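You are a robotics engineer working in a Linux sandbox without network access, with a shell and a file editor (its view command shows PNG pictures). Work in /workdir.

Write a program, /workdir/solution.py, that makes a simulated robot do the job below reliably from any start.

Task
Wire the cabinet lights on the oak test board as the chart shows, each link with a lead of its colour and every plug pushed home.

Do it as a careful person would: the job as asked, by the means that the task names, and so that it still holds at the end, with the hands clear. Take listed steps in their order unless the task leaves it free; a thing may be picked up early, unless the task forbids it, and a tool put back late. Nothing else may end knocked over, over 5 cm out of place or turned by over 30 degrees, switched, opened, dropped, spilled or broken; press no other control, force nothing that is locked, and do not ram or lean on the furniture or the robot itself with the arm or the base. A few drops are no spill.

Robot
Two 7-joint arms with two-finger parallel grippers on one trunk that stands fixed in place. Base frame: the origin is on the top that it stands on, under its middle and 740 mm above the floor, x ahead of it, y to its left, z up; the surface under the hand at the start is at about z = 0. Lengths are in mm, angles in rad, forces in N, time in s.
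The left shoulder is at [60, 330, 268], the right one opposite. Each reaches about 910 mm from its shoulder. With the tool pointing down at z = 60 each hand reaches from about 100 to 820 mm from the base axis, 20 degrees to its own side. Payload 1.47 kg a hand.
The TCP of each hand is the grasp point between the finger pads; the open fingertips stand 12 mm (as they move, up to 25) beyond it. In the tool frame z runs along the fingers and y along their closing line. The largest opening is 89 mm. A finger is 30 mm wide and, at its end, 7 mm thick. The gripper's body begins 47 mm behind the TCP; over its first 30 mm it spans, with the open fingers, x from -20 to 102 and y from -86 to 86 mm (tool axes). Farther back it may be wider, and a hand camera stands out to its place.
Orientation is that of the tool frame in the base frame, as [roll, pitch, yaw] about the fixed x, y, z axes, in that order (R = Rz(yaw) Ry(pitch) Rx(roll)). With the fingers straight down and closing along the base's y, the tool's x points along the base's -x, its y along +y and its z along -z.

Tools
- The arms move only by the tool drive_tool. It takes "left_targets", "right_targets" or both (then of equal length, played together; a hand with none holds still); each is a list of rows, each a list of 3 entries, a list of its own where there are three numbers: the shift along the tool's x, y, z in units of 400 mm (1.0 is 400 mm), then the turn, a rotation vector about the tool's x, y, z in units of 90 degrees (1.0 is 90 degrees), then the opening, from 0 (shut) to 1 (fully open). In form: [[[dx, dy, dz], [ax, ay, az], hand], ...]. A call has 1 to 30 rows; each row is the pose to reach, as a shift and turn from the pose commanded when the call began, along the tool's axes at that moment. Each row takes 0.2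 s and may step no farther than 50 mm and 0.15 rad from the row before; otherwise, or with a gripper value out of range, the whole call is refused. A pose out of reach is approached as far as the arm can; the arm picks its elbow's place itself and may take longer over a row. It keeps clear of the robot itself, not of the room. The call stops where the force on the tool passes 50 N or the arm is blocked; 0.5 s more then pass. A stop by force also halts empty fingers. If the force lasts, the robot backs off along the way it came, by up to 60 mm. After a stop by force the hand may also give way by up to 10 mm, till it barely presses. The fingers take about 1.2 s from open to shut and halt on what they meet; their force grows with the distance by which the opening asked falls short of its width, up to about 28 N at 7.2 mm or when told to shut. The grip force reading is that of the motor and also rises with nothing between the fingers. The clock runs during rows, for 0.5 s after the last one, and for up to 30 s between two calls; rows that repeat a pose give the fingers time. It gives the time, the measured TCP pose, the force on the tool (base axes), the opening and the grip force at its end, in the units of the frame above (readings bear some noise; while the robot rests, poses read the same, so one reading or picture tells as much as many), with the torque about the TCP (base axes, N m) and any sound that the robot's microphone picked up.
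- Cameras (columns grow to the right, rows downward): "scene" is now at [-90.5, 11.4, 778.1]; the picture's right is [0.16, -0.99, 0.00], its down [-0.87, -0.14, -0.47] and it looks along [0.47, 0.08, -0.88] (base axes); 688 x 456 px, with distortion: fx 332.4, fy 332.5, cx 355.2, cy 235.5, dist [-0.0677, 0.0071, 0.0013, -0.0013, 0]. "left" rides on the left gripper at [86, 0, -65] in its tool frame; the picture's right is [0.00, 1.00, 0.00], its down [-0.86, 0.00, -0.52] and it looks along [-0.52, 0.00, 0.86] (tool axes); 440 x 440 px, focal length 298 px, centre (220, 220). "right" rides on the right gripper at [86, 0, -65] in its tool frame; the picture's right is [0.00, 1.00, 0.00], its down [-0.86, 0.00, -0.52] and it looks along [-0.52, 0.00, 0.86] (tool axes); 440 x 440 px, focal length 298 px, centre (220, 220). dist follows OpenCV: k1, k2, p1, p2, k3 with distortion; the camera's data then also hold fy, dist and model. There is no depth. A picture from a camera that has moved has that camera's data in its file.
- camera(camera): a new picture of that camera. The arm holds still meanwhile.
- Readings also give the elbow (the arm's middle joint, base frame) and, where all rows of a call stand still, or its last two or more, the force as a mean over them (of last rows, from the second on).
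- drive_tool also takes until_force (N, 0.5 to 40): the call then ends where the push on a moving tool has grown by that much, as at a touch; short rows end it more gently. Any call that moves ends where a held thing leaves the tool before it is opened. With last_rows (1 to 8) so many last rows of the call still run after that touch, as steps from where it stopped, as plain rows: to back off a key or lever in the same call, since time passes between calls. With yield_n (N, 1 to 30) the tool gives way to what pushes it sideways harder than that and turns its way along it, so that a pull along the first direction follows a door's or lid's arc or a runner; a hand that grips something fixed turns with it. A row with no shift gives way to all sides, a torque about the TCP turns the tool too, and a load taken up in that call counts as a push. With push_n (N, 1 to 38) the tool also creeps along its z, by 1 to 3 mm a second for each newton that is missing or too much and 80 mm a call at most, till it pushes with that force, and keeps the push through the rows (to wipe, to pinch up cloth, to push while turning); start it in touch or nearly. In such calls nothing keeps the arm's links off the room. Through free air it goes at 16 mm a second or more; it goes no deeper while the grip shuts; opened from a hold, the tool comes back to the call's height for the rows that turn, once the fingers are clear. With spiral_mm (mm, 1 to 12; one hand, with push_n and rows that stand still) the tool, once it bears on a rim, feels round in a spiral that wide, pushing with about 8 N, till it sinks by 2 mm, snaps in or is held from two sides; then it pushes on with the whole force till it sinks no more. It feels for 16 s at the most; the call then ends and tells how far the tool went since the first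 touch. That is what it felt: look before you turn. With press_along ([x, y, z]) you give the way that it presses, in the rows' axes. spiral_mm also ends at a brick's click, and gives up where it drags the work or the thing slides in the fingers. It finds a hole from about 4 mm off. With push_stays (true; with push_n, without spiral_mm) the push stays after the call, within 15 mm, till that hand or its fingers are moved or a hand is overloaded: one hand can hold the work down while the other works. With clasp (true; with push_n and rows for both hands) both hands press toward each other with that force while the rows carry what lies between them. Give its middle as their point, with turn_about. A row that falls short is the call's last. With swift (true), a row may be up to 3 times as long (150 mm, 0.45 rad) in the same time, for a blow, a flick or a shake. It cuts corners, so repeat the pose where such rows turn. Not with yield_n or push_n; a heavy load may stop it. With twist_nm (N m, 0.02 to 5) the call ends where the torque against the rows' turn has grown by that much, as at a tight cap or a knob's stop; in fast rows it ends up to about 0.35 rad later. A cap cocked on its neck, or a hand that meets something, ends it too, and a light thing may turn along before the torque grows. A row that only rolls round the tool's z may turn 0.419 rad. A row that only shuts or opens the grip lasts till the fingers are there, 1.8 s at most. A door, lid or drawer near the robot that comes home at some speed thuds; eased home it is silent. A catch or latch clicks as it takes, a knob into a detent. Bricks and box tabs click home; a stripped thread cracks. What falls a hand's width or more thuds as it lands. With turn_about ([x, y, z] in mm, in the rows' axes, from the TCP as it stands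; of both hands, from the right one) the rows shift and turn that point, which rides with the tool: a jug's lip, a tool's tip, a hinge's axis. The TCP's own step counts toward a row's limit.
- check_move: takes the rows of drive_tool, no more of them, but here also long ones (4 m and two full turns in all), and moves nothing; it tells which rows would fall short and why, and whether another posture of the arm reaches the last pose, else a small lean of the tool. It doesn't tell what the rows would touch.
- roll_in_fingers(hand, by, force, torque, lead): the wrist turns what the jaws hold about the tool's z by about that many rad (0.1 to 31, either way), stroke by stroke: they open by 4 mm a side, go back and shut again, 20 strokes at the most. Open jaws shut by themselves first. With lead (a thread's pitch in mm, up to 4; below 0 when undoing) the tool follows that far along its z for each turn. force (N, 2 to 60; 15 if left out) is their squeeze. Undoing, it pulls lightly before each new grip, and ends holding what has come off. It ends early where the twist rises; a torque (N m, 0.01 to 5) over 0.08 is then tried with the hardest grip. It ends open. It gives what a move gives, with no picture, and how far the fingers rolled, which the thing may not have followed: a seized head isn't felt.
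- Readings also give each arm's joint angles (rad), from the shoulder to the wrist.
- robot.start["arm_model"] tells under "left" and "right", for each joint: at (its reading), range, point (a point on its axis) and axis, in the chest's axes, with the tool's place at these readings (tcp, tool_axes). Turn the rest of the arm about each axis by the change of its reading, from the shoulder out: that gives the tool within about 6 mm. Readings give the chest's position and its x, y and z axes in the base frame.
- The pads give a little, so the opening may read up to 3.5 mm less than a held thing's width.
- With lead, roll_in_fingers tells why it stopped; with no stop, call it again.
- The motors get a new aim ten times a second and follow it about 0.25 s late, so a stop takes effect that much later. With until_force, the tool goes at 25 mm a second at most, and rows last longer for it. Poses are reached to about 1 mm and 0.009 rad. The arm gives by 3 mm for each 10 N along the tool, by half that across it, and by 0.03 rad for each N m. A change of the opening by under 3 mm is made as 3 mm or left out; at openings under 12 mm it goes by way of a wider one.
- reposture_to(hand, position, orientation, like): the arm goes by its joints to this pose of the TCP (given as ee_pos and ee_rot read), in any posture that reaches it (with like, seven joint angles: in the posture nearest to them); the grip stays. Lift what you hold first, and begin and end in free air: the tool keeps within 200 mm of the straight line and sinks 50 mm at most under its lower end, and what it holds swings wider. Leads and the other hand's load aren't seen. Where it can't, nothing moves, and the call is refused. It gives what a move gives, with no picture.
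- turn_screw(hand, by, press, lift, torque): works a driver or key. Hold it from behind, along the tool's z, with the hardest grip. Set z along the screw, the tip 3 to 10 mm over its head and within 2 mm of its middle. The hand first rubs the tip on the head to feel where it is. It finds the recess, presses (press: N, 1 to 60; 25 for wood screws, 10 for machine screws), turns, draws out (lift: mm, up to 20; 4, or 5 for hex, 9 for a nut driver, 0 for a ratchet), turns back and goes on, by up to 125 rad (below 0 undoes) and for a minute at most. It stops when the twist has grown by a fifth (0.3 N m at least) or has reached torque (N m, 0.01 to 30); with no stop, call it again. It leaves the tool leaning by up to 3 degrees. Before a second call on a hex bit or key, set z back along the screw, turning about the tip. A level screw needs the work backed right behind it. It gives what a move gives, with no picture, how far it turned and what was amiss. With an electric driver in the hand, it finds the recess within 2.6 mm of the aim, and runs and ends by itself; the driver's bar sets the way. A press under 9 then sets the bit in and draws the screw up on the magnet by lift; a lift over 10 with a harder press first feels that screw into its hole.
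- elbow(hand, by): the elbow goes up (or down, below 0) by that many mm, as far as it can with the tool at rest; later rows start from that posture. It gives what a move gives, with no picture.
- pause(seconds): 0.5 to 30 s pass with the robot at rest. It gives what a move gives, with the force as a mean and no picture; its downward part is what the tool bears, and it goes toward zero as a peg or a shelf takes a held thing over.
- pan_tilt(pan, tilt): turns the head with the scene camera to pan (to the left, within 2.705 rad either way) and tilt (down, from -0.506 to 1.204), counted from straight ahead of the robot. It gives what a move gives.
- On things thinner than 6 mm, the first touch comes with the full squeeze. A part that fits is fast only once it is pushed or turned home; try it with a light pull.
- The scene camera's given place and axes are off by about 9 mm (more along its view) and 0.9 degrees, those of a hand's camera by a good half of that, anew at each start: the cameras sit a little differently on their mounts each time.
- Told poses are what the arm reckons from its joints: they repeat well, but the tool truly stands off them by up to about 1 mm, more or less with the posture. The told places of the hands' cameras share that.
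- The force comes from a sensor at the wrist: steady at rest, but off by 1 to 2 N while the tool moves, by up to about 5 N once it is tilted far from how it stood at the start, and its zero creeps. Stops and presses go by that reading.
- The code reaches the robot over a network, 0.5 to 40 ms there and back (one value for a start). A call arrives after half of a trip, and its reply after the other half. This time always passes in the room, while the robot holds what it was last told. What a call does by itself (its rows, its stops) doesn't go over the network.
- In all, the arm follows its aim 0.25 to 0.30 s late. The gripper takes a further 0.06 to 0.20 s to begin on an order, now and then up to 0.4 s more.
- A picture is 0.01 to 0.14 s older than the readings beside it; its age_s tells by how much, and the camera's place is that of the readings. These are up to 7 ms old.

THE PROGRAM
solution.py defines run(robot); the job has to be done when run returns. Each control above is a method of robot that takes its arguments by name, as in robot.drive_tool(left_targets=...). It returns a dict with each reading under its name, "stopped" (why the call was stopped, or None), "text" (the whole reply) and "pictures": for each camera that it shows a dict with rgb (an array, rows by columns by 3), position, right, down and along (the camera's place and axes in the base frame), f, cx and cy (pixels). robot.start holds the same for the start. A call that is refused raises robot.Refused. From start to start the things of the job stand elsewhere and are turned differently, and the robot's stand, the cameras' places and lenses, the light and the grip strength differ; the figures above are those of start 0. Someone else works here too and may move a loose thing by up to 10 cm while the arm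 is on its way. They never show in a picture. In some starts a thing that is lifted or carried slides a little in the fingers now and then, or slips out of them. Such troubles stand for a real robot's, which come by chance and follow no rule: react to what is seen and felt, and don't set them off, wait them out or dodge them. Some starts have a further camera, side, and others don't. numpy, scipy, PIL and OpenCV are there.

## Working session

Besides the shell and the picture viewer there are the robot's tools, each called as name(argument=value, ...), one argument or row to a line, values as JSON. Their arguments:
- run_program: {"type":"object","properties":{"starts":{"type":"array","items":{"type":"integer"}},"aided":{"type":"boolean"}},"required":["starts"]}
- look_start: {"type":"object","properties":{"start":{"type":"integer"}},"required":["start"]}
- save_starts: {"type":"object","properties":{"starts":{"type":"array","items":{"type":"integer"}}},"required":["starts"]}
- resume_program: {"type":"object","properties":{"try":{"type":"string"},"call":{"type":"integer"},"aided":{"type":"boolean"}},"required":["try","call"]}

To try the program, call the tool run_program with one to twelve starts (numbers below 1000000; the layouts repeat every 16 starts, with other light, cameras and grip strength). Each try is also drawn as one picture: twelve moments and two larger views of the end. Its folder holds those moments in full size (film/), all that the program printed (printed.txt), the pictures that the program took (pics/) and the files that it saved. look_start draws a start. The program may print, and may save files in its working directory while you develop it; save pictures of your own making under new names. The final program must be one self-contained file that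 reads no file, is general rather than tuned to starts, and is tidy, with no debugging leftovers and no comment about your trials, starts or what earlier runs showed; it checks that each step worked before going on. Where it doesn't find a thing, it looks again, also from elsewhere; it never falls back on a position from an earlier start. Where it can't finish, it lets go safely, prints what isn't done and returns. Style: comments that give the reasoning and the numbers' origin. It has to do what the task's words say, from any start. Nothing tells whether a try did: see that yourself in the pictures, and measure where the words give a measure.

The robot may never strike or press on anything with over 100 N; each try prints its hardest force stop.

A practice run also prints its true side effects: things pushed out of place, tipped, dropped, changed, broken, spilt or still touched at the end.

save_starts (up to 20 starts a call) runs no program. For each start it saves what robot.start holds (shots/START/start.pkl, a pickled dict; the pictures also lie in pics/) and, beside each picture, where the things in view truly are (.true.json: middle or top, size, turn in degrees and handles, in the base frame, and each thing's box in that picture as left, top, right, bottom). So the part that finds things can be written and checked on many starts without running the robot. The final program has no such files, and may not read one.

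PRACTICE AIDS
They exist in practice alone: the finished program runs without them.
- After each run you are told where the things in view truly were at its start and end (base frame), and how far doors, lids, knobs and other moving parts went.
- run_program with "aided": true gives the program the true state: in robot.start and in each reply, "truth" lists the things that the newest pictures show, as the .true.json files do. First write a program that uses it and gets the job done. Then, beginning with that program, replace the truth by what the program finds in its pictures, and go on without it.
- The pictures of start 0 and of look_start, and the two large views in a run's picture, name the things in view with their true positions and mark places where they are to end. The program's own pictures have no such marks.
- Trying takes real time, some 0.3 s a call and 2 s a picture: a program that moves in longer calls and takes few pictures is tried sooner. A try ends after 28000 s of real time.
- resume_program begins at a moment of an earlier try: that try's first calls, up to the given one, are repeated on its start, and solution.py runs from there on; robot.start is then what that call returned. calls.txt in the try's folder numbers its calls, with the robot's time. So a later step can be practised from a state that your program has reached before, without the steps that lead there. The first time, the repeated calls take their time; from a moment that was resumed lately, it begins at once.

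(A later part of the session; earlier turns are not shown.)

View /workdir/tmp/a.png

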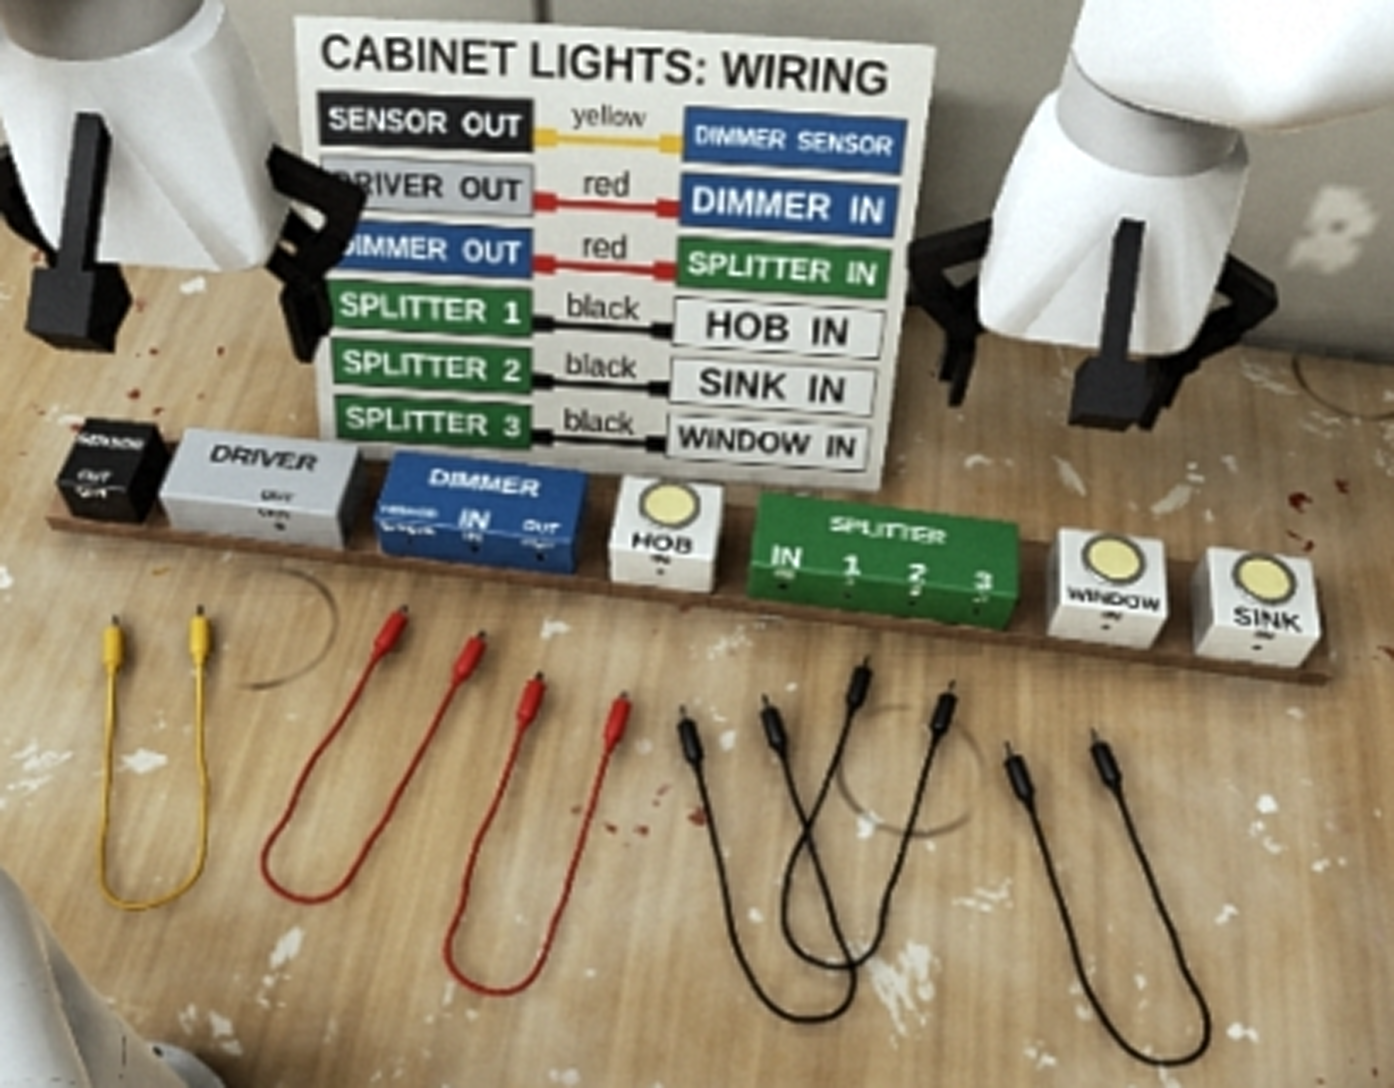

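```bash
cd /workdir; mkdir -p src; cat > src/explib.py <<'EOF'
import numpy as np, cv2, time, pickle
from scipy.spatial.transform import Rotation as Rot
def down(yaw=0., tilt=0.):
    R0=np.array([[-1.,0,0],[0,1,0],[0,0,-1]])
    return Rot.from_euler('z',yaw).as_matrix()@Rot.from_euler('y',-tilt).as_matrix()@R0
class Bot:
    def __init__(s,robot):
        s.r=robot; s.last=robot.start; s.grip={h:robot.start[h+'_opening']/89 for h in('left','right')}
        s.log=[]
    def pose(s,h):
        return np.array(s.last[h+'_ee_pos'],float), Rot.from_euler('xyz',s.last[h+'_ee_rot']).as_matrix()
    def take(s,r,show=False):
        if 'left_ee_pos' in r: s.last=r
        if show: print(r['text'], list(r.get('pictures',{})))
        return r
    def rows(s,h,p,R,step=40,g=None,n=None):
        p0,R0=s.pose(h)
        if R is None: R=R0
        d=R0.T@(np.array(p,float)-p0); a=Rot.from_matrix(R0.T@R).as_rotvec()
        if n is None: n=max(1,int(np.ceil(max(np.linalg.norm(d)/step,np.linalg.norm(a)/0.13))))
        if g is not None: s.grip[h]=g
        return [[list(d*k/n/400),list(a*k/n/(np.pi/2)),min(1,s.grip[h])] for k in range(1,n+1)]
    def go(s,h,p,R=None,step=40,g=None,show=False,n=None,**kw):
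        t=time.time()
        r=s.take(s.r.drive_tool(**{h+'_targets':s.rows(h,p,R,step,g,n)},**kw),show)
        print(h,'go',np.round(p,1),'->',r[h+'_ee_pos'],r[h+'_ee_rot'],'F',r[h+'_force'],'op',r[h+'_opening'],r[h+'_gripper_force'],'stop',r['stopped'],'t',r['t'],'real %.1f'%(time.time()-t))
        return r
    def shut(s,h,g,show=False):
        s.grip[h]=g
        r=s.take(s.r.drive_tool(**{h+'_targets':[[[0,0,0],[0,0,0],g]]}),show)
        print(h,'grip',g,r[h+'_ee_pos'],'F',r[h+'_force'],'op',r[h+'_opening'],r[h+'_gripper_force'],r['stopped'],'t',r['t'])
        return r
    def cam(s,c,tag=''):
        t=time.time()
        r=s.r.camera(camera=c)
        s.take(r)
        s.log.append((tag,c,r['pictures'][c],{k:v for k,v in s.last.items() if k not in('pictures',)}))
        print('pic',len(s.log)-1,tag,c,'real %.1f'%(time.time()-t))
        return r
    def save(s): pickle.dump(s.log,open('log.pkl','wb'))
EOF
cat > src/e1.py <<'EOF'
def run(robot):
    b=Bot(robot)
    r=b.go('right',[400,-330,200],down(),show=True,g=0.35)
    r=b.cam('right'); print(r['text'], r.keys())
    for y in (330,230,130,30):
        b.go('left',[450,y,130],down(),g=0.35); b.cam('left','high')
        b.go('left',[440,y,70],down(0,0.4)); b.cam('left','tilt')
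    b.go('left',[400,330,200],down())
    for y in (-270,-170,-70):
        b.go('right',[450,y,130],down()); b.cam('right','high')
        b.go('right',[440,y,70],down(0,0.4)); b.cam('right','tilt')
    b.go('right',[400,-450,200],down())
    b.go('left',[400,550,200],down())
    b.cam('scene')
    # table touch
    b.go('left',[400,550,45],down(),g=0.15)
    b.go('left',[400,550,10],down(),step=3,until_force=4,show=True)
    b.go('left',[400,550,45],down(),g=0.35)
    b.go('left',[400,550,10],down(),step=3,until_force=4,show=True)
    b.go('left',[400,550,100],down())
    b.save()
EOF
cat src/explib.py src/e1.py > solution.py
```

```text
(no output)
```

run_program(
  starts=[0],
)

```text
start 0: the program ran to its end; ended at 40 s after 39 calls; force stops 0; side effects: none; picture: runs/002_start0/film.png
truly, at the start (base frame, mm): yellow lead middle [256.0, 277.0, 4.0]; yellow plug middle [353.0, 353.0, 7.0], turned -65.0 degrees; yellow plug middle [377.0, 299.0, 7.0], turned -70.0 degrees; red lead middle [321.0, 256.0, 3.0]; red plug middle [443.0, 240.0, 7.0], turned -109.0 degrees; red plug middle [418.0, 185.0, 7.0], turned -109.0 degrees; red lead middle [279.0, 109.0, 3.0]; red plug middle [401.0, 125.0, 7.0], turned -96.0 degrees; red plug middle [392.0, 65.0, 7.0], turned -94.0 degrees; black lead middle [314.0, 37.0, 4.0]; black plug middle [430.0, -5.0, 7.0], turned -123.0 degrees; black plug middle [396.0, -55.0, 7.0], turned -126.0 degrees; black lead middle [333.0, -206.0, 3.0]; black plug middle [432.0, -133.0, 7.0], turned -68.0 degrees; black plug middle [455.0, -189.0, 7.0], turned -68.0 degrees; black lead middle [262.0, -313.0, 3.0]
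truly, at the end (base frame, mm): yellow lead middle [256.0, 277.0, 4.0]; yellow plug middle [353.0, 353.0, 7.0], turned -65.0 degrees; yellow plug middle [377.0, 299.0, 7.0], turned -70.0 degrees; red lead middle [321.0, 256.0, 3.0]; red plug middle [443.0, 240.0, 7.0], turned -109.0 degrees; red plug middle [418.0, 185.0, 7.0], turned -109.0 degrees; red lead middle [279.0, 109.0, 3.0]; red plug middle [401.0, 125.0, 7.0], turned -96.0 degrees; red plug middle [392.0, 65.0, 7.0], turned -94.0 degrees; black lead middle [314.0, 37.0, 4.0]; black plug middle [430.0, -5.0, 7.0], turned -123.0 degrees; black plug middle [396.0, -55.0, 7.0], turned -126.0 degrees; black lead middle [333.0, -206.0, 3.0]; black plug middle [432.0, -133.0, 7.0], turned -68.0 degrees; black plug middle [455.0, -189.0, 7.0], turned -68.0 degrees; black lead middle [262.0, -313.0, 3.0]
0.1
left_joint angles: [1.157, -1.035, -1.73, 2.374, -1.274, 1.089, -2.871]
left_elbow: [5.1, 585.0, 411.0]
right_ee_pos: [399.1, -449.1, 199.9]
right_ee_rot: [-3.138, -0.004, -3.142]
right_force: [-0.2, -0.1, 0.1]
right_ft_torque: [0.02, -0.03, 0.0]
right_opening: 30.7
right_gripper_force: 0.0
right_joint angles: [0.679, -0.572, -0.911, 2.44, -0.497, 1.133, -3.06]
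right_elbow: [-16.0, -445.0, 532.0]
left joints allow a turn about the tool's z of: [0.175, -6.283]
chest position: [-0.1, -0.0, 268.1]
chest axes: [[1.0, 0.0, 0.0], [0.0, 1.0, 0.0], [0.0, 0.0, 1.0]]
head pan, tilt: [0.162, 1.08]
stopped in row 9 (left hand): the force on the tool changed by as much as was asked; the commanded pose now lies on the row's line, as far along as the tool got []
left go [400 550  10] -> [400.4, 550.6, 25.2] [-3.14, 0.0, 3.138] F [0.1, -0.1, 0.6] op 13.6 0.1 stop stopped in row 9 (left hand): the force on the tool changed by as much as was asked; the commanded pose now lies on the row's line, as far along as the tool got t 35.6 real 1.4
left go [400 550  45] -> [399.1, 549.9, 44.9] [3.135, 0.0, -3.136] F [0.1, -0.1, 0.0] op 30.7 0.1 stop None t 36.4 real 0.5
t: 38.7
left_ee_pos: [400.0, 550.2, 25.0]
left_ee_rot: [-3.14, 0.0, 3.14]
left_force: [0.2, 0.0, 0.5]
left_ft_torque: [0.0, 0.01, 0.0]
left_opening: 30.4
left_gripper_force: 0.0
left_joint angles: [1.159, -1.03, -1.731, 2.377, -1.272, 1.084, -2.871]
left_elbow: [5.1, 585.0, 411.9]
right_ee_pos: [399.1, -449.1, 199.9]
right_ee_rot: [-3.138, -0.004, -3.142]
right_force: [-0.2, 0.0, 0.0]
right_ft_torque: [0.0, -0.05, 0.0]
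right_opening: 30.7
right_gripper_force: 0.0
right_joint angles: [0.679, -0.572, -0.911, 2.44, -0.497, 1.133, -3.06]
right_elbow: [-16.0, -445.0, 532.0]
left joints allow a turn about the tool's z of: [0.175, -6.283]
chest position: [-0.1, -0.0, 268.1]
chest axes: [[1.0, 0.0, 0.0], [0.0, 1.0, 0.0], [0.0, 0.0, 1.0]]
head pan, tilt: [0.162, 1.08]
stopped in row 9 (left hand): the force on the tool changed by as much as was asked; the commanded pose now lies on the row's line, as far along as the tool got []
left go [400 550  10] -> [400.0, 550.2, 25.0] [-3.14, 0.0, 3.14] F [0.2, 0.0, 0.5] op 30.4 0.0 stop stopped in row 9 (left hand): the force on the tool changed by as much as was asked; the commanded pose now lies on the row's line, as far along as the tool got t 38.7 real 2.1
left go [400 550 100] -> [400.2, 549.5, 100.5] [-3.14, 0.002, 3.14] F [0.1, 0.1, 0.3] op 30.7 0.0 stop None t 39.6 real 0.7
```

```bash
cd /workdir; ls runs/002_start0 runs/002_start0/pics | head -70; head -60 runs/002_start0/printed.txt | cut -c1-250; python3 -c "
import pickle, cv2, numpy as np
L=pickle.load(open('runs/002_start0/log.pkl','rb'))
ims=[l[2]['rgb'][:,:,::-1] for l in L]
cv2.imwrite('tmp/a.png',np.vstack([np.hstack(ims[1:9:2]),np.hstack(ims[2:9:2])]))
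cv2.imwrite('tmp/b.png',np.vstack([np.hstack(ims[9:15:2]),np.hstack(ims[10:15:2])]))
"
```

```text
runs/002_start0:
calls.txt
film
film.png
log.pkl
pics
printed.txt
solution.py

runs/002_start0/pics:
000_left.json
000_left.png
000_right.json
000_right.png
000_scene.json
000_scene.png
002_right.json
002_right.png
004_left.json
004_left.png
007_left.json
007_left.png
009_left.json
009_left.png
011_left.json
011_left.png
013_left.json
013_left.png
016_left.json
016_left.png
018_left.json
018_left.png
020_left.json
020_left.png
024_right.json
024_right.png
026_right.json
026_right.png
028_right.json
028_right.png
031_right.json
031_right.png
033_right.json
033_right.png
035_right.json
035_right.png
039_scene.json
039_scene.png
t: 1.8
left_ee_pos: [386.4, 254.2, 307.3]
left_ee_rot: [3.14, 0.0, 3.14]
left_force: [-0.1, -0.1, -0.1]
left_ft_torque: [0.01, -0.01, 0.0]
left_opening: 88.8
left_gripper_force: 0.1
left_joint angles: [1.199, -0.705, -0.705, 2.251, -0.436, 1.477, -2.475]
left_elbow: [34.1, 491.0, 516.8]
right_ee_pos: [399.8, -329.8, 200.3]
right_ee_rot: [3.14, 0.0, -3.138]
right_force: [-0.1, -0.1, 0.1]
right_ft_torque: [0.0, -0.03, 0.0]
right_opening: 30.7
right_gripper_force: 0.1
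right_joint angles: [0.51, -0.464, -0.471, 2.52, -0.234, 1.054, -2.944]
right_elbow: [-5.9, -394.1, 550.9]
right joints allow a turn about the tool's z of: [6.283, -0.873]
chest position: [-0.1, -0.0, 268.1]
chest axes: [[1.0, -0.0001, 0.0], [0.0001, 1.0, 0.0], [0.0, 0.0, 1.0]]
head pan, tilt: [0.162, 1.08] []
right go [ 400 -330  200] -> [399.8, -329.8, 200.3] [3.14, 0.0, -3.138] F [-0.1, -0.1, 0.1] op 30.7 0.1 stop None t 1.8 real 1.2
pic 0  right real 0.8
taken dict_keys(['stopped', 'text', 'taken', 'pictures'])
left go [450 330 130] -> [450.0, 330.5, 130.2] [-3.14, -0.005, 3.14] F [0.1, -0.2, 0.1] op 30.7 0.1 stop None t 3.7 real 1.1
pic 1 high left real 0.8
left go [440 330  70] -> [440.2, 329.5, 69.8] [3.137, 0.403, 3.141] F [0.0, -0.3, 0.1] op 30.7 0.0 stop None t 5.2 real 0.9
pic 2 tilt left real 1.0
left go [450 230 130] -> [449.5, 230.0, 130.0] [-3.138, 0.004, -3.138] F [0.3, 0.1, -0.1] op 30.7 0.0 stop None t 6.6 real 0.9
pic 3 high left real 0.5
left go [440 230  70] -> [440.7, 230.9, 69.7] [3.142, 0.393, 3.141] F [-0.4, 0.0, 0.3] op 30.7 0.1 stop None t 8.0 real 0.9
pic 4 tilt left real 0.6
left go [450 130 130] -> [449.2, 129.0, 130.4] [-3.14, 0.005, 3.138] F [0.3, -0.2, 0.1] op 30.7 0.0 stop None t 9.4 real 0.9
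pic 5 high left real 0.7
left go [440 130  70] -> [440.2, 130.6, 70.4] [3.136, 0.396, -3.14] F [-0.2, -0.5, 0.1] op 30.7 0.1 stop None t 10.8 real 0.9
pic 6 tilt left real 1.0
left go [450  30 130] -> [449.9, 30.2, 129.8] [-3.141, 0.002, -3.14] F [0.0, 0.0, 0.0] op 30.7 0.0 stop None t 12.4 real 1.0
pic 7 high left real 0.5
left go [440  30  70] -> [439.5, 30.1, 70.6] [3.142, 0.398, 3.14] F [-0.3, -0.3, 0.0] op 30.7 0.1 stop None t 13.8 real 0.9
pic 8 tilt left real 0.5
left go [400 330 200] -> [400.0, 331.0, 198.7] [3.142, 0.009, 3.138] F [0.0, 0.0, 0.0] op 30.7 0.1 stop None t 16.6 real 1.8
right go [ 450 -270  130] -> [451.1, -270.2, 129.9] [-3.138, -0.002, 3.136] F [-0.1, -0.1, 0.3] op 30.7 0.1 stop None t 17.8 real 1.4
pic 9 high right real 0.5
right go [ 440 -270   70] -> [439.9, -270.0, 70.4] [-3.14, 0.403, 3.138] F [0.4, -0.3, 0.3] op 30.7 0.1 stop None t 19.3 real 1.0
pic 10 tilt right real 0.6
right go [ 450 -170  130] -> [449.5, -169.9, 130.5] [3.136, 0.0, -3.135] F [0.0, 0.0, 0.2] op 30.7 0.0 stop None t 20.9 real 1.0
pic 11 high right real 0.6
right go [ 440 -170   70] -> [439.4, -170.8, 69.9] [3.14, 0.4, 3.14] F [0.1, -0.1, -0.1] op 30.7 0.1 stop None t 22.4 real 1.0
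pic 12 tilt right real 1.0
right go [450 -70 130] -> [449.6, -68.8, 130.0] [-3.137, 0.0, -3.138] F [-0.1, 0.1, 0.1] op 30.7 0.1 stop None t 24.1 real 1.0
pic 13 high right real 0.5
right go [440 -70  70] -> [440.5, -70.5, 70.5] [3.136, 0.401, 3.138] F [0.0, 0.2, 0.0] op 30.7 0.1 stop None t 25.4 real 0.9
pic 14 tilt right real 0.6
right go [ 400 -450  200] -> [399.1, -449.2, 199.9] [-3.14, -0.004, -3.142] F [-0.2, 0.1, 0.2] op 30.7 0.0 stop None t 28.4 real 1.8
left go [400 550 200] -> [400.9, 550.0, 199.6] [-3.138, -0.003, -3.138] F [-0.1, -0.2, -0.1] op 30.7 0.0 stop None t 31.0 real 2.1
pic 15  scene real 0.9
left go [400 550  45] -> [399.3, 550.2, 44.6] [-3.14, 0.0, 3.138] F [-0.1, 0.0, 0.0] op 13.6 0.1 stop None t 33.2 real 1.2
t: 35.6
left_ee_pos: [400.4, 550.6, 25.2]
left_ee_rot: [-3.14, 0.0, 3.138]
```

View /workdir/tmp/a.png

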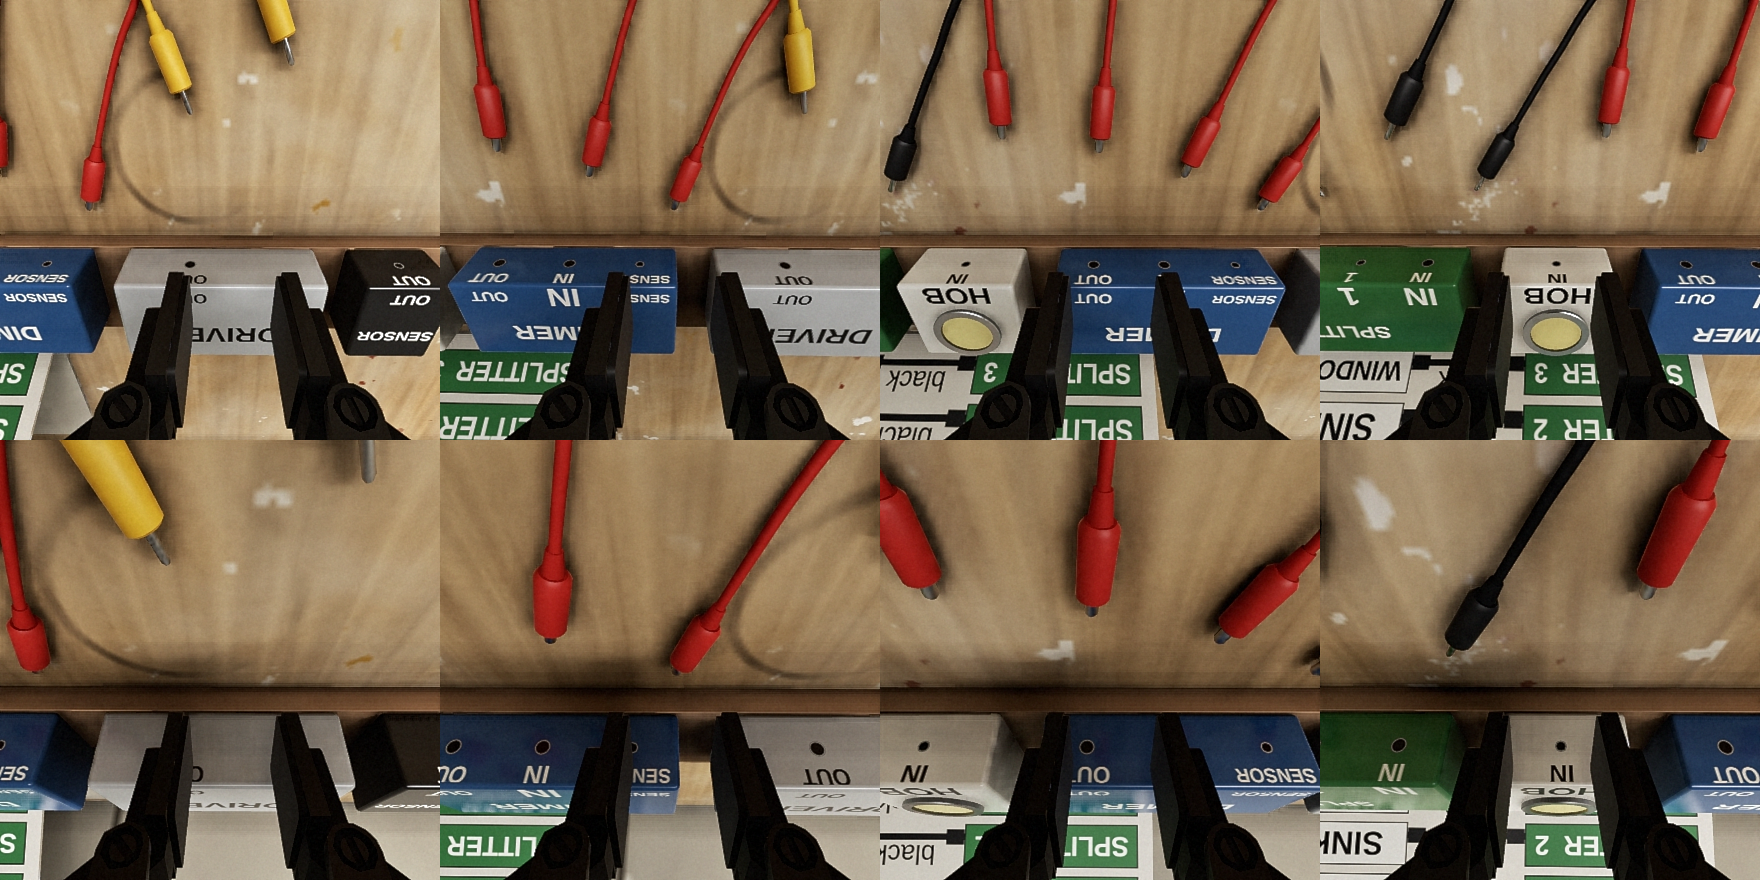

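View /workdir/tmp/b.png

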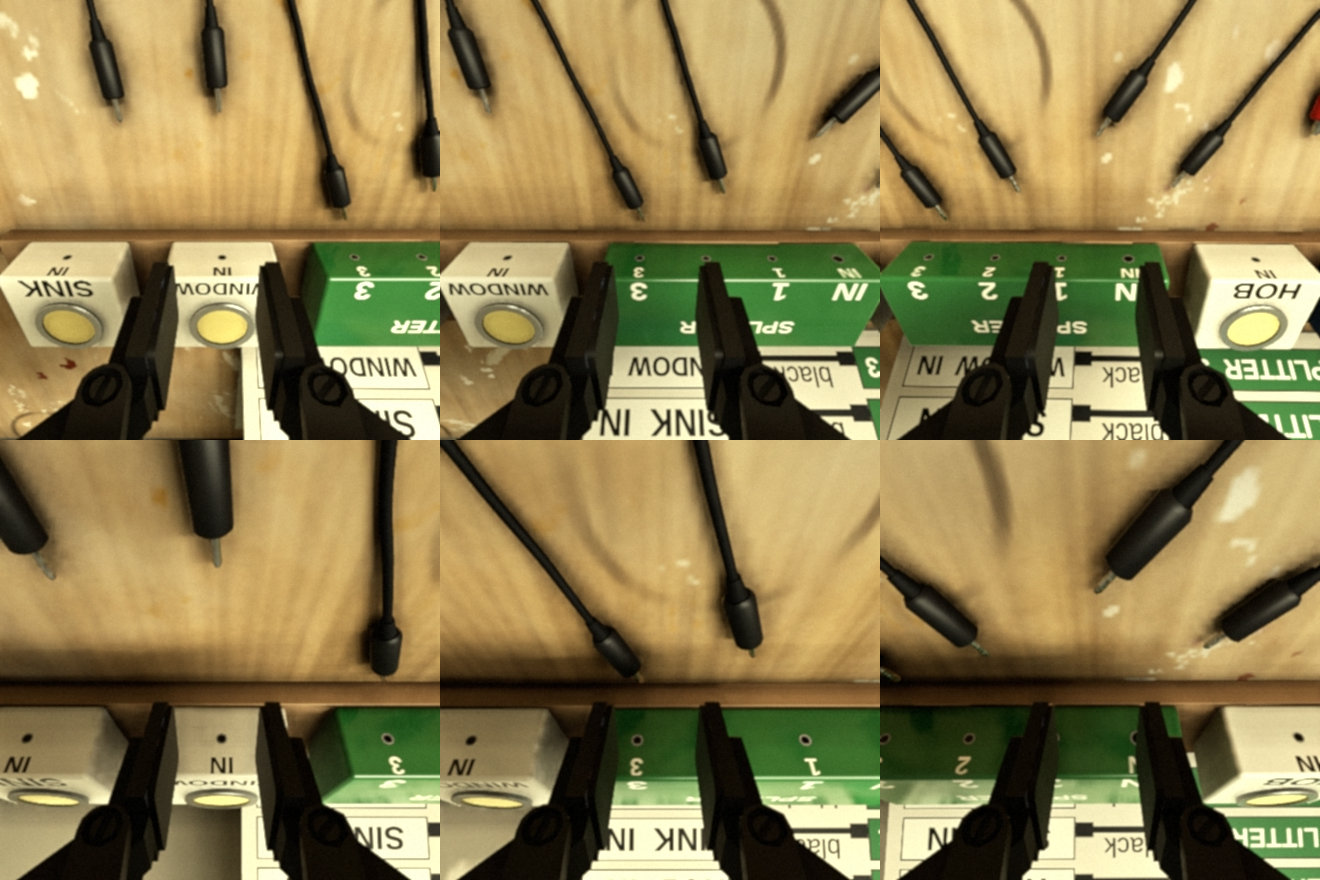

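```bash
cd /workdir; cat > src/e2.py <<'EOF'
def run(robot):
    b=Bot(robot)
    b.go('right',[400,-400,200],down(),g=1)
    for (x,y,z,yaw,t) in [(470,330,130,0,0),(470,250,110,0.4,0.1),(470,220,110,-0.3,0.1),(480,170,80,0,0.3),(470,120,150,0.5,0),(470,80,100,-0.4,0.2),(480,20,80,0,0.3),(450,-40,120,0,0),(480,280,80,0,0.3),(420,200,200,0,0)]:
        b.go('left',[x,y,z],down(yaw,t),g=1); b.cam('left','cal')
    def chk(h,p,yaw):
        r=robot.check_move(**{h+'_targets':b.rows(h,p,down(yaw),n=1)})
        print(h,p,yaw,r['text'][:400], [k for k in r if k not in('text','stopped','pictures')])
    for p in ([400,460,25],[330,350,25],[400,250,25],[400,0,25],[450,-200,25],[500,-300,25]):
        for yaw in (-0.7,-0.4,0.7): chk('left',p,yaw)
    b.go('left',[400,400,200],down())
    for (x,y,z,yaw,t) in [(470,-300,130,0,0),(470,-250,110,-0.4,0.1),(470,-220,110,0.3,0.1),(480,-170,80,0,0.3),(470,-120,150,-0.5,0),(470,-80,100,0.4,0.2),(480,-20,80,0,0.3),(450,40,120,0,0),(480,-280,80,0,0.3),(420,-200,200,0,0)]:
        b.go('right',[x,y,z],down(yaw,t),g=1); b.cam('right','cal')
    for p in ([400,-460,25],[330,-350,25],[400,-250,25],[400,0,25],[450,200,25]):
        for yaw in (0.7,0.4,-0.7): chk('right',p,yaw)
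    b.go('right',[400,-400,200],down())
    # grasp red plug at 401,125 yaw -6
    b.go('left',[399,125,70],down(-0.105),g=0.36); b.cam('left','pre')
    b.go('left',[399,125,26],down(-0.105),step=15); b.cam('left','down')
    b.shut('left',0,show=True); b.cam('left','shut')
    b.go('left',[399,125,90],down(0),step=15); b.cam('left','up')
    b.go('right',[400,-20,110],down(1.3,0.6),g=1); b.cam('right','side')
    b.go('right',[400,0,100],down(1.57,0.8),g=1); b.cam('right','side')
    b.cam('scene')
    b.save()
EOF
cat src/explib.py src/e2.py > solution.py
```

```text
(no output)
```

run_program(
  starts=[0],
)

```text
start 0: the program ran to its end; ended at 54 s after 89 calls; force stops 0; side effects: cl lead2 red a is still touched; picture: runs/003_start0/film.png
truly, at the start (base frame, mm): yellow lead middle [256.0, 277.0, 4.0]; yellow plug middle [353.0, 353.0, 7.0], turned -65.0 degrees; yellow plug middle [377.0, 299.0, 7.0], turned -70.0 degrees; red lead middle [321.0, 256.0, 3.0]; red plug middle [443.0, 240.0, 7.0], turned -109.0 degrees; red plug middle [418.0, 185.0, 7.0], turned -109.0 degrees; red lead middle [279.0, 109.0, 3.0]; red plug middle [401.0, 125.0, 7.0], turned -96.0 degrees; red plug middle [392.0, 65.0, 7.0], turned -94.0 degrees; black lead middle [314.0, 37.0, 4.0]; black plug middle [430.0, -5.0, 7.0], turned -123.0 degrees; black plug middle [396.0, -55.0, 7.0], turned -126.0 degrees; black lead middle [333.0, -206.0, 3.0]; black plug middle [432.0, -133.0, 7.0], turned -68.0 degrees; black plug middle [455.0, -189.0, 7.0], turned -68.0 degrees; black lead middle [262.0, -313.0, 3.0]
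truly, at the end (base frame, mm): yellow lead middle [256.0, 277.0, 4.0]; yellow plug middle [353.0, 353.0, 7.0], turned -65.0 degrees; yellow plug middle [377.0, 299.0, 7.0], turned -70.0 degrees; red lead middle [321.0, 256.0, 3.0]; red plug middle [443.0, 240.0, 7.0], turned -109.0 degrees; red plug middle [418.0, 185.0, 7.0], turned -109.0 degrees; red lead middle [282.0, 107.0, 24.0]; red plug middle [401.0, 125.0, 71.0], turned -90.0 degrees; red plug middle [392.0, 63.0, 7.0], turned -96.0 degrees; black lead middle [314.0, 37.0, 4.0]; black plug middle [430.0, -5.0, 7.0], turned -123.0 degrees; black plug middle [396.0, -55.0, 7.0], turned -126.0 degrees; black lead middle [333.0, -206.0, 3.0]; black plug middle [432.0, -133.0, 7.0], turned -68.0 degrees; black plug middle [455.0, -189.0, 7.0], turned -68.0 degrees; black lead middle [262.0, -313.0, 3.0]
ach ['every row is in reach']
right [400, -250, 25] 0.4 every row is in reach ['every row is in reach']
right [400, -250, 25] -0.7 every row is in reach ['every row is in reach']
right [400, 0, 25] 0.7 every row is in reach ['every row is in reach']
right [400, 0, 25] 0.4 every row is in reach ['every row is in reach']
right [400, 0, 25] -0.7 every row is in reach ['every row is in reach']
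right [450, 200, 25] 0.7 every row is in reach ['every row is in reach']
right [450, 200, 25] 0.4 every row is in reach ['every row is in reach']
right [450, 200, 25] -0.7 every row is in reach ['every row is in reach']
right go [ 400 -400  200] -> [400.3, -398.9, 199.1] [3.141, 0.001, 3.14] F [0.0, -0.3, 0.0] op 88.8 0.0 stop None t 41.8 real 2.0
left go [399 125  70] -> [399.5, 126.2, 70.0] [3.142, -0.002, 3.039] F [0.1, -0.1, 0.0] op 32.0 0.1 stop None t 44.8 real 2.4
pic 20 pre left real 1.1
left go [399 125  26] -> [399.0, 125.3, 25.6] [3.142, -0.002, 3.039] F [-0.3, 0.1, -0.1] op 32.0 0.0 stop None t 46.0 real 0.9
pic 21 down left real 0.6
t: 47.4
left_ee_pos: [398.6, 125.2, 25.5]
left_ee_rot: [3.142, -0.002, 3.039]
left_force: [-0.1, -0.1, -0.1]
left_mean force: [-0.02, -0.15, -0.02]
left_ft_torque: [0.01, -0.02, 0.0]
left_opening: 12.8
left_gripper_force: 28.2
left_joint angles: [2.463, -0.476, -1.991, 2.468, -0.796, 0.627, -2.128]
left_elbow: [209.9, 389.1, 518.0]
right_ee_pos: [400.3, -399.0, 199.1]
right_ee_rot: [3.141, 0.001, 3.14]
right_force: [0.0, -0.2, -0.1]
right_mean force: [0.0, -0.2, -0.06]
right_ft_torque: [0.04, 0.0, 0.0]
right_opening: 88.8
right_gripper_force: 0.0
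right_joint angles: [0.721, -0.585, -0.829, 2.485, -0.469, 1.121, -2.943]
right_elbow: [-14.0, -446.1, 532.0]
left joints allow a turn about the tool's z of: [1.047, -5.585]
chest position: [-0.1, -0.0, 268.1]
chest axes: [[1.0, 0.0, 0.0], [0.0, 1.0, 0.0], [0.0, 0.0, 1.0]]
head pan, tilt: [0.162, 1.08] []
left grip 0 [398.6, 125.2, 25.5] F [-0.1, -0.1, -0.1] op 12.8 28.2 None t 47.4
pic 22 shut left real 0.7
left go [399 125  90] -> [398.9, 125.3, 90.3] [-3.14, 0.009, 3.138] F [-0.1, -0.1, -0.1] op 12.8 28.2 stop None t 49.0 real 3.4
pic 23 up left real 0.7
right go [400 -20 110] -> [399.4, -21.0, 111.9] [-3.139, 0.599, -1.841] F [-0.4, 0.0, 0.0] op 88.8 0.0 stop None t 52.8 real 4.9
pic 24 side right real 1.3
right go [400   0 100] -> [399.4, -13.0, 107.8] [3.137, 0.679, -1.745] F [-0.6, -0.1, -0.1] op 88.8 0.0 stop None t 54.0 real 1.6
pic 25 side right real 0.7
pic 26  scene real 0.9
```

```bash
cd /workdir; grep -E "^(left|right) \[" runs/003_start0/printed.txt | grep -v "every row is in reach \[" | cut -c1-400; grep -E " go " runs/003_start0/printed.txt | cut -c1-100 | head -24; python3 -c "
import pickle, cv2, numpy as np
L=pickle.load(open('runs/003_start0/log.pkl','rb'))
ims=[l[2]['rgb'][:,:,::-1] for l in L]
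cv2.imwrite('tmp/a.png',np.vstack([np.hstack(ims[20:23]),np.hstack(ims[23:26])]))
cv2.imwrite('tmp/b.png',np.vstack([np.hstack(ims[0:4]),np.hstack(ims[4:8])]))
"
```

```text
left [400, 460, 25] -0.7 left hand would fall short: row 1 (row 1: joint 7 at its end (1 is at the shoulder); short by 43.0 mm and 0.105 rad; another posture of the arm reaches the last pose) ['left hand would fall short']
left [500, -300, 25] -0.7 left hand would fall short: row 1 (row 1: the arm is stretched; short by 50.0 mm and 0.07 rad; no clear posture reaches the last pose from here; it does with the tool turned by [-0.332, -0.401, 0.0] rad about the base axes) ['left hand would fall short']
left [500, -300, 25] -0.4 left hand would fall short: row 1 (row 1: the arm is stretched; short by 51.0 mm and 0.035 rad; no clear posture reaches the last pose from here; it does with the tool turned by [-0.209, -0.489, 0.0] rad about the base axes) ['left hand would fall short']
left [500, -300, 25] 0.7 left hand would fall short: row 1 (row 1: the arm is stretched; short by 51.0 mm and 0.052 rad; no clear posture reaches the last pose from here; it does with the tool turned by [-0.401, -0.332, 0.0] rad about the base axes) ['left hand would fall short']
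right [400, -460, 25] 0.7 right hand would fall short: row 1 (row 1: joint 7 at its end (1 is at the shoulder); short by 43.0 mm and 0.105 rad; another posture of the arm reaches the last pose) ['right hand would fall short']
right go [ 400 -400  200] -> [398.8, -399.8, 199.3] [3.138, -0.002, 3.141] F [0.0, 0.0, 0.1] op 88.8
left go [470 330 130] -> [470.3, 331.0, 130.3] [3.14, -0.004, 3.14] F [0.1, -0.1, 0.1] op 88.8 0.1 s
left go [470 250 110] -> [469.6, 249.7, 109.6] [3.14, 0.106, -2.742] F [-0.2, -0.1, 0.1] op 88.8 0.0
left go [470 220 110] -> [470.6, 220.2, 110.3] [-3.14, 0.101, 2.841] F [-0.1, 0.0, -0.1] op 88.8 0.0
left go [480 170  80] -> [479.8, 169.7, 79.8] [-3.138, 0.299, -3.14] F [-0.2, 0.0, -0.6] op 88.8 0.1
left go [470 120 150] -> [470.8, 120.5, 150.9] [3.14, 0.0, -2.637] F [0.2, 0.1, 0.0] op 88.8 0.0 sto
left go [470  80 100] -> [469.6, 79.2, 99.8] [3.138, 0.199, 2.737] F [0.0, 0.4, 0.1] op 88.8 0.1 sto
left go [480  20  80] -> [479.7, 20.2, 79.7] [-3.14, 0.298, -3.138] F [-0.4, 0.1, -0.1] op 88.8 0.0 
left go [450 -40 120] -> [449.2, -40.8, 121.1] [-3.138, 0.0, 3.137] F [0.2, 0.0, -0.3] op 88.8 0.1 s
left go [480 280  80] -> [478.9, 281.0, 79.4] [-3.136, 0.3, -3.14] F [-0.3, -0.2, 0.0] op 88.8 0.1 s
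left go [420 200 200] -> [421.0, 199.0, 199.6] [3.138, 0.003, -3.136] F [0.2, -0.1, 0.3] op 88.8 0.0
left go [400 400 200] -> [400.8, 399.3, 200.9] [3.14, 0.0, 3.136] F [0.1, 0.0, -0.1] op 88.8 0.0 sto
right go [ 470 -300  130] -> [471.1, -300.3, 129.7] [-3.14, -0.003, -3.141] F [-0.1, 0.3, 0.1] op 88
right go [ 470 -250  110] -> [469.5, -249.6, 109.6] [3.14, 0.1, 2.742] F [-0.2, -0.1, 0.3] op 88.8 0
right go [ 470 -220  110] -> [469.4, -219.9, 110.3] [3.14, 0.099, -2.843] F [-0.2, -0.1, 0.2] op 88.
right go [ 480 -170   80] -> [481.0, -170.4, 80.2] [-3.136, 0.302, 3.142] F [0.0, 0.4, 0.2] op 88.8 
right go [ 470 -120  150] -> [469.3, -119.5, 150.0] [3.137, -0.002, 2.644] F [-0.3, 0.0, 0.0] op 88.
right go [470 -80 100] -> [469.7, -80.7, 99.8] [-3.135, 0.199, -2.738] F [-0.2, -0.3, 0.0] op 88.8 0
right go [480 -20  80] -> [480.8, -19.7, 80.9] [3.138, 0.302, 3.138] F [0.1, 0.6, 0.0] op 88.8 0.0 s
right go [450  40 120] -> [449.3, 40.0, 119.5] [3.14, 0.0, 3.138] F [-0.1, -0.3, 0.0] op 88.8 0.0 st
right go [ 480 -280   80] -> [481.8, -279.4, 80.5] [-3.138, 0.295, -3.137] F [0.0, 0.0, 0.1] op 88.8
right go [ 420 -200  200] -> [419.7, -201.3, 199.7] [3.141, 0.001, 3.14] F [0.0, -0.1, 0.1] op 88.8 
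right go [ 400 -400  200] -> [400.3, -398.9, 199.1] [3.141, 0.001, 3.14] F [0.0, -0.3, 0.0] op 88.8 
left go [399 125  70] -> [399.5, 126.2, 70.0] [3.142, -0.002, 3.039] F [0.1, -0.1, 0.0] op 32.0 0.1 
```

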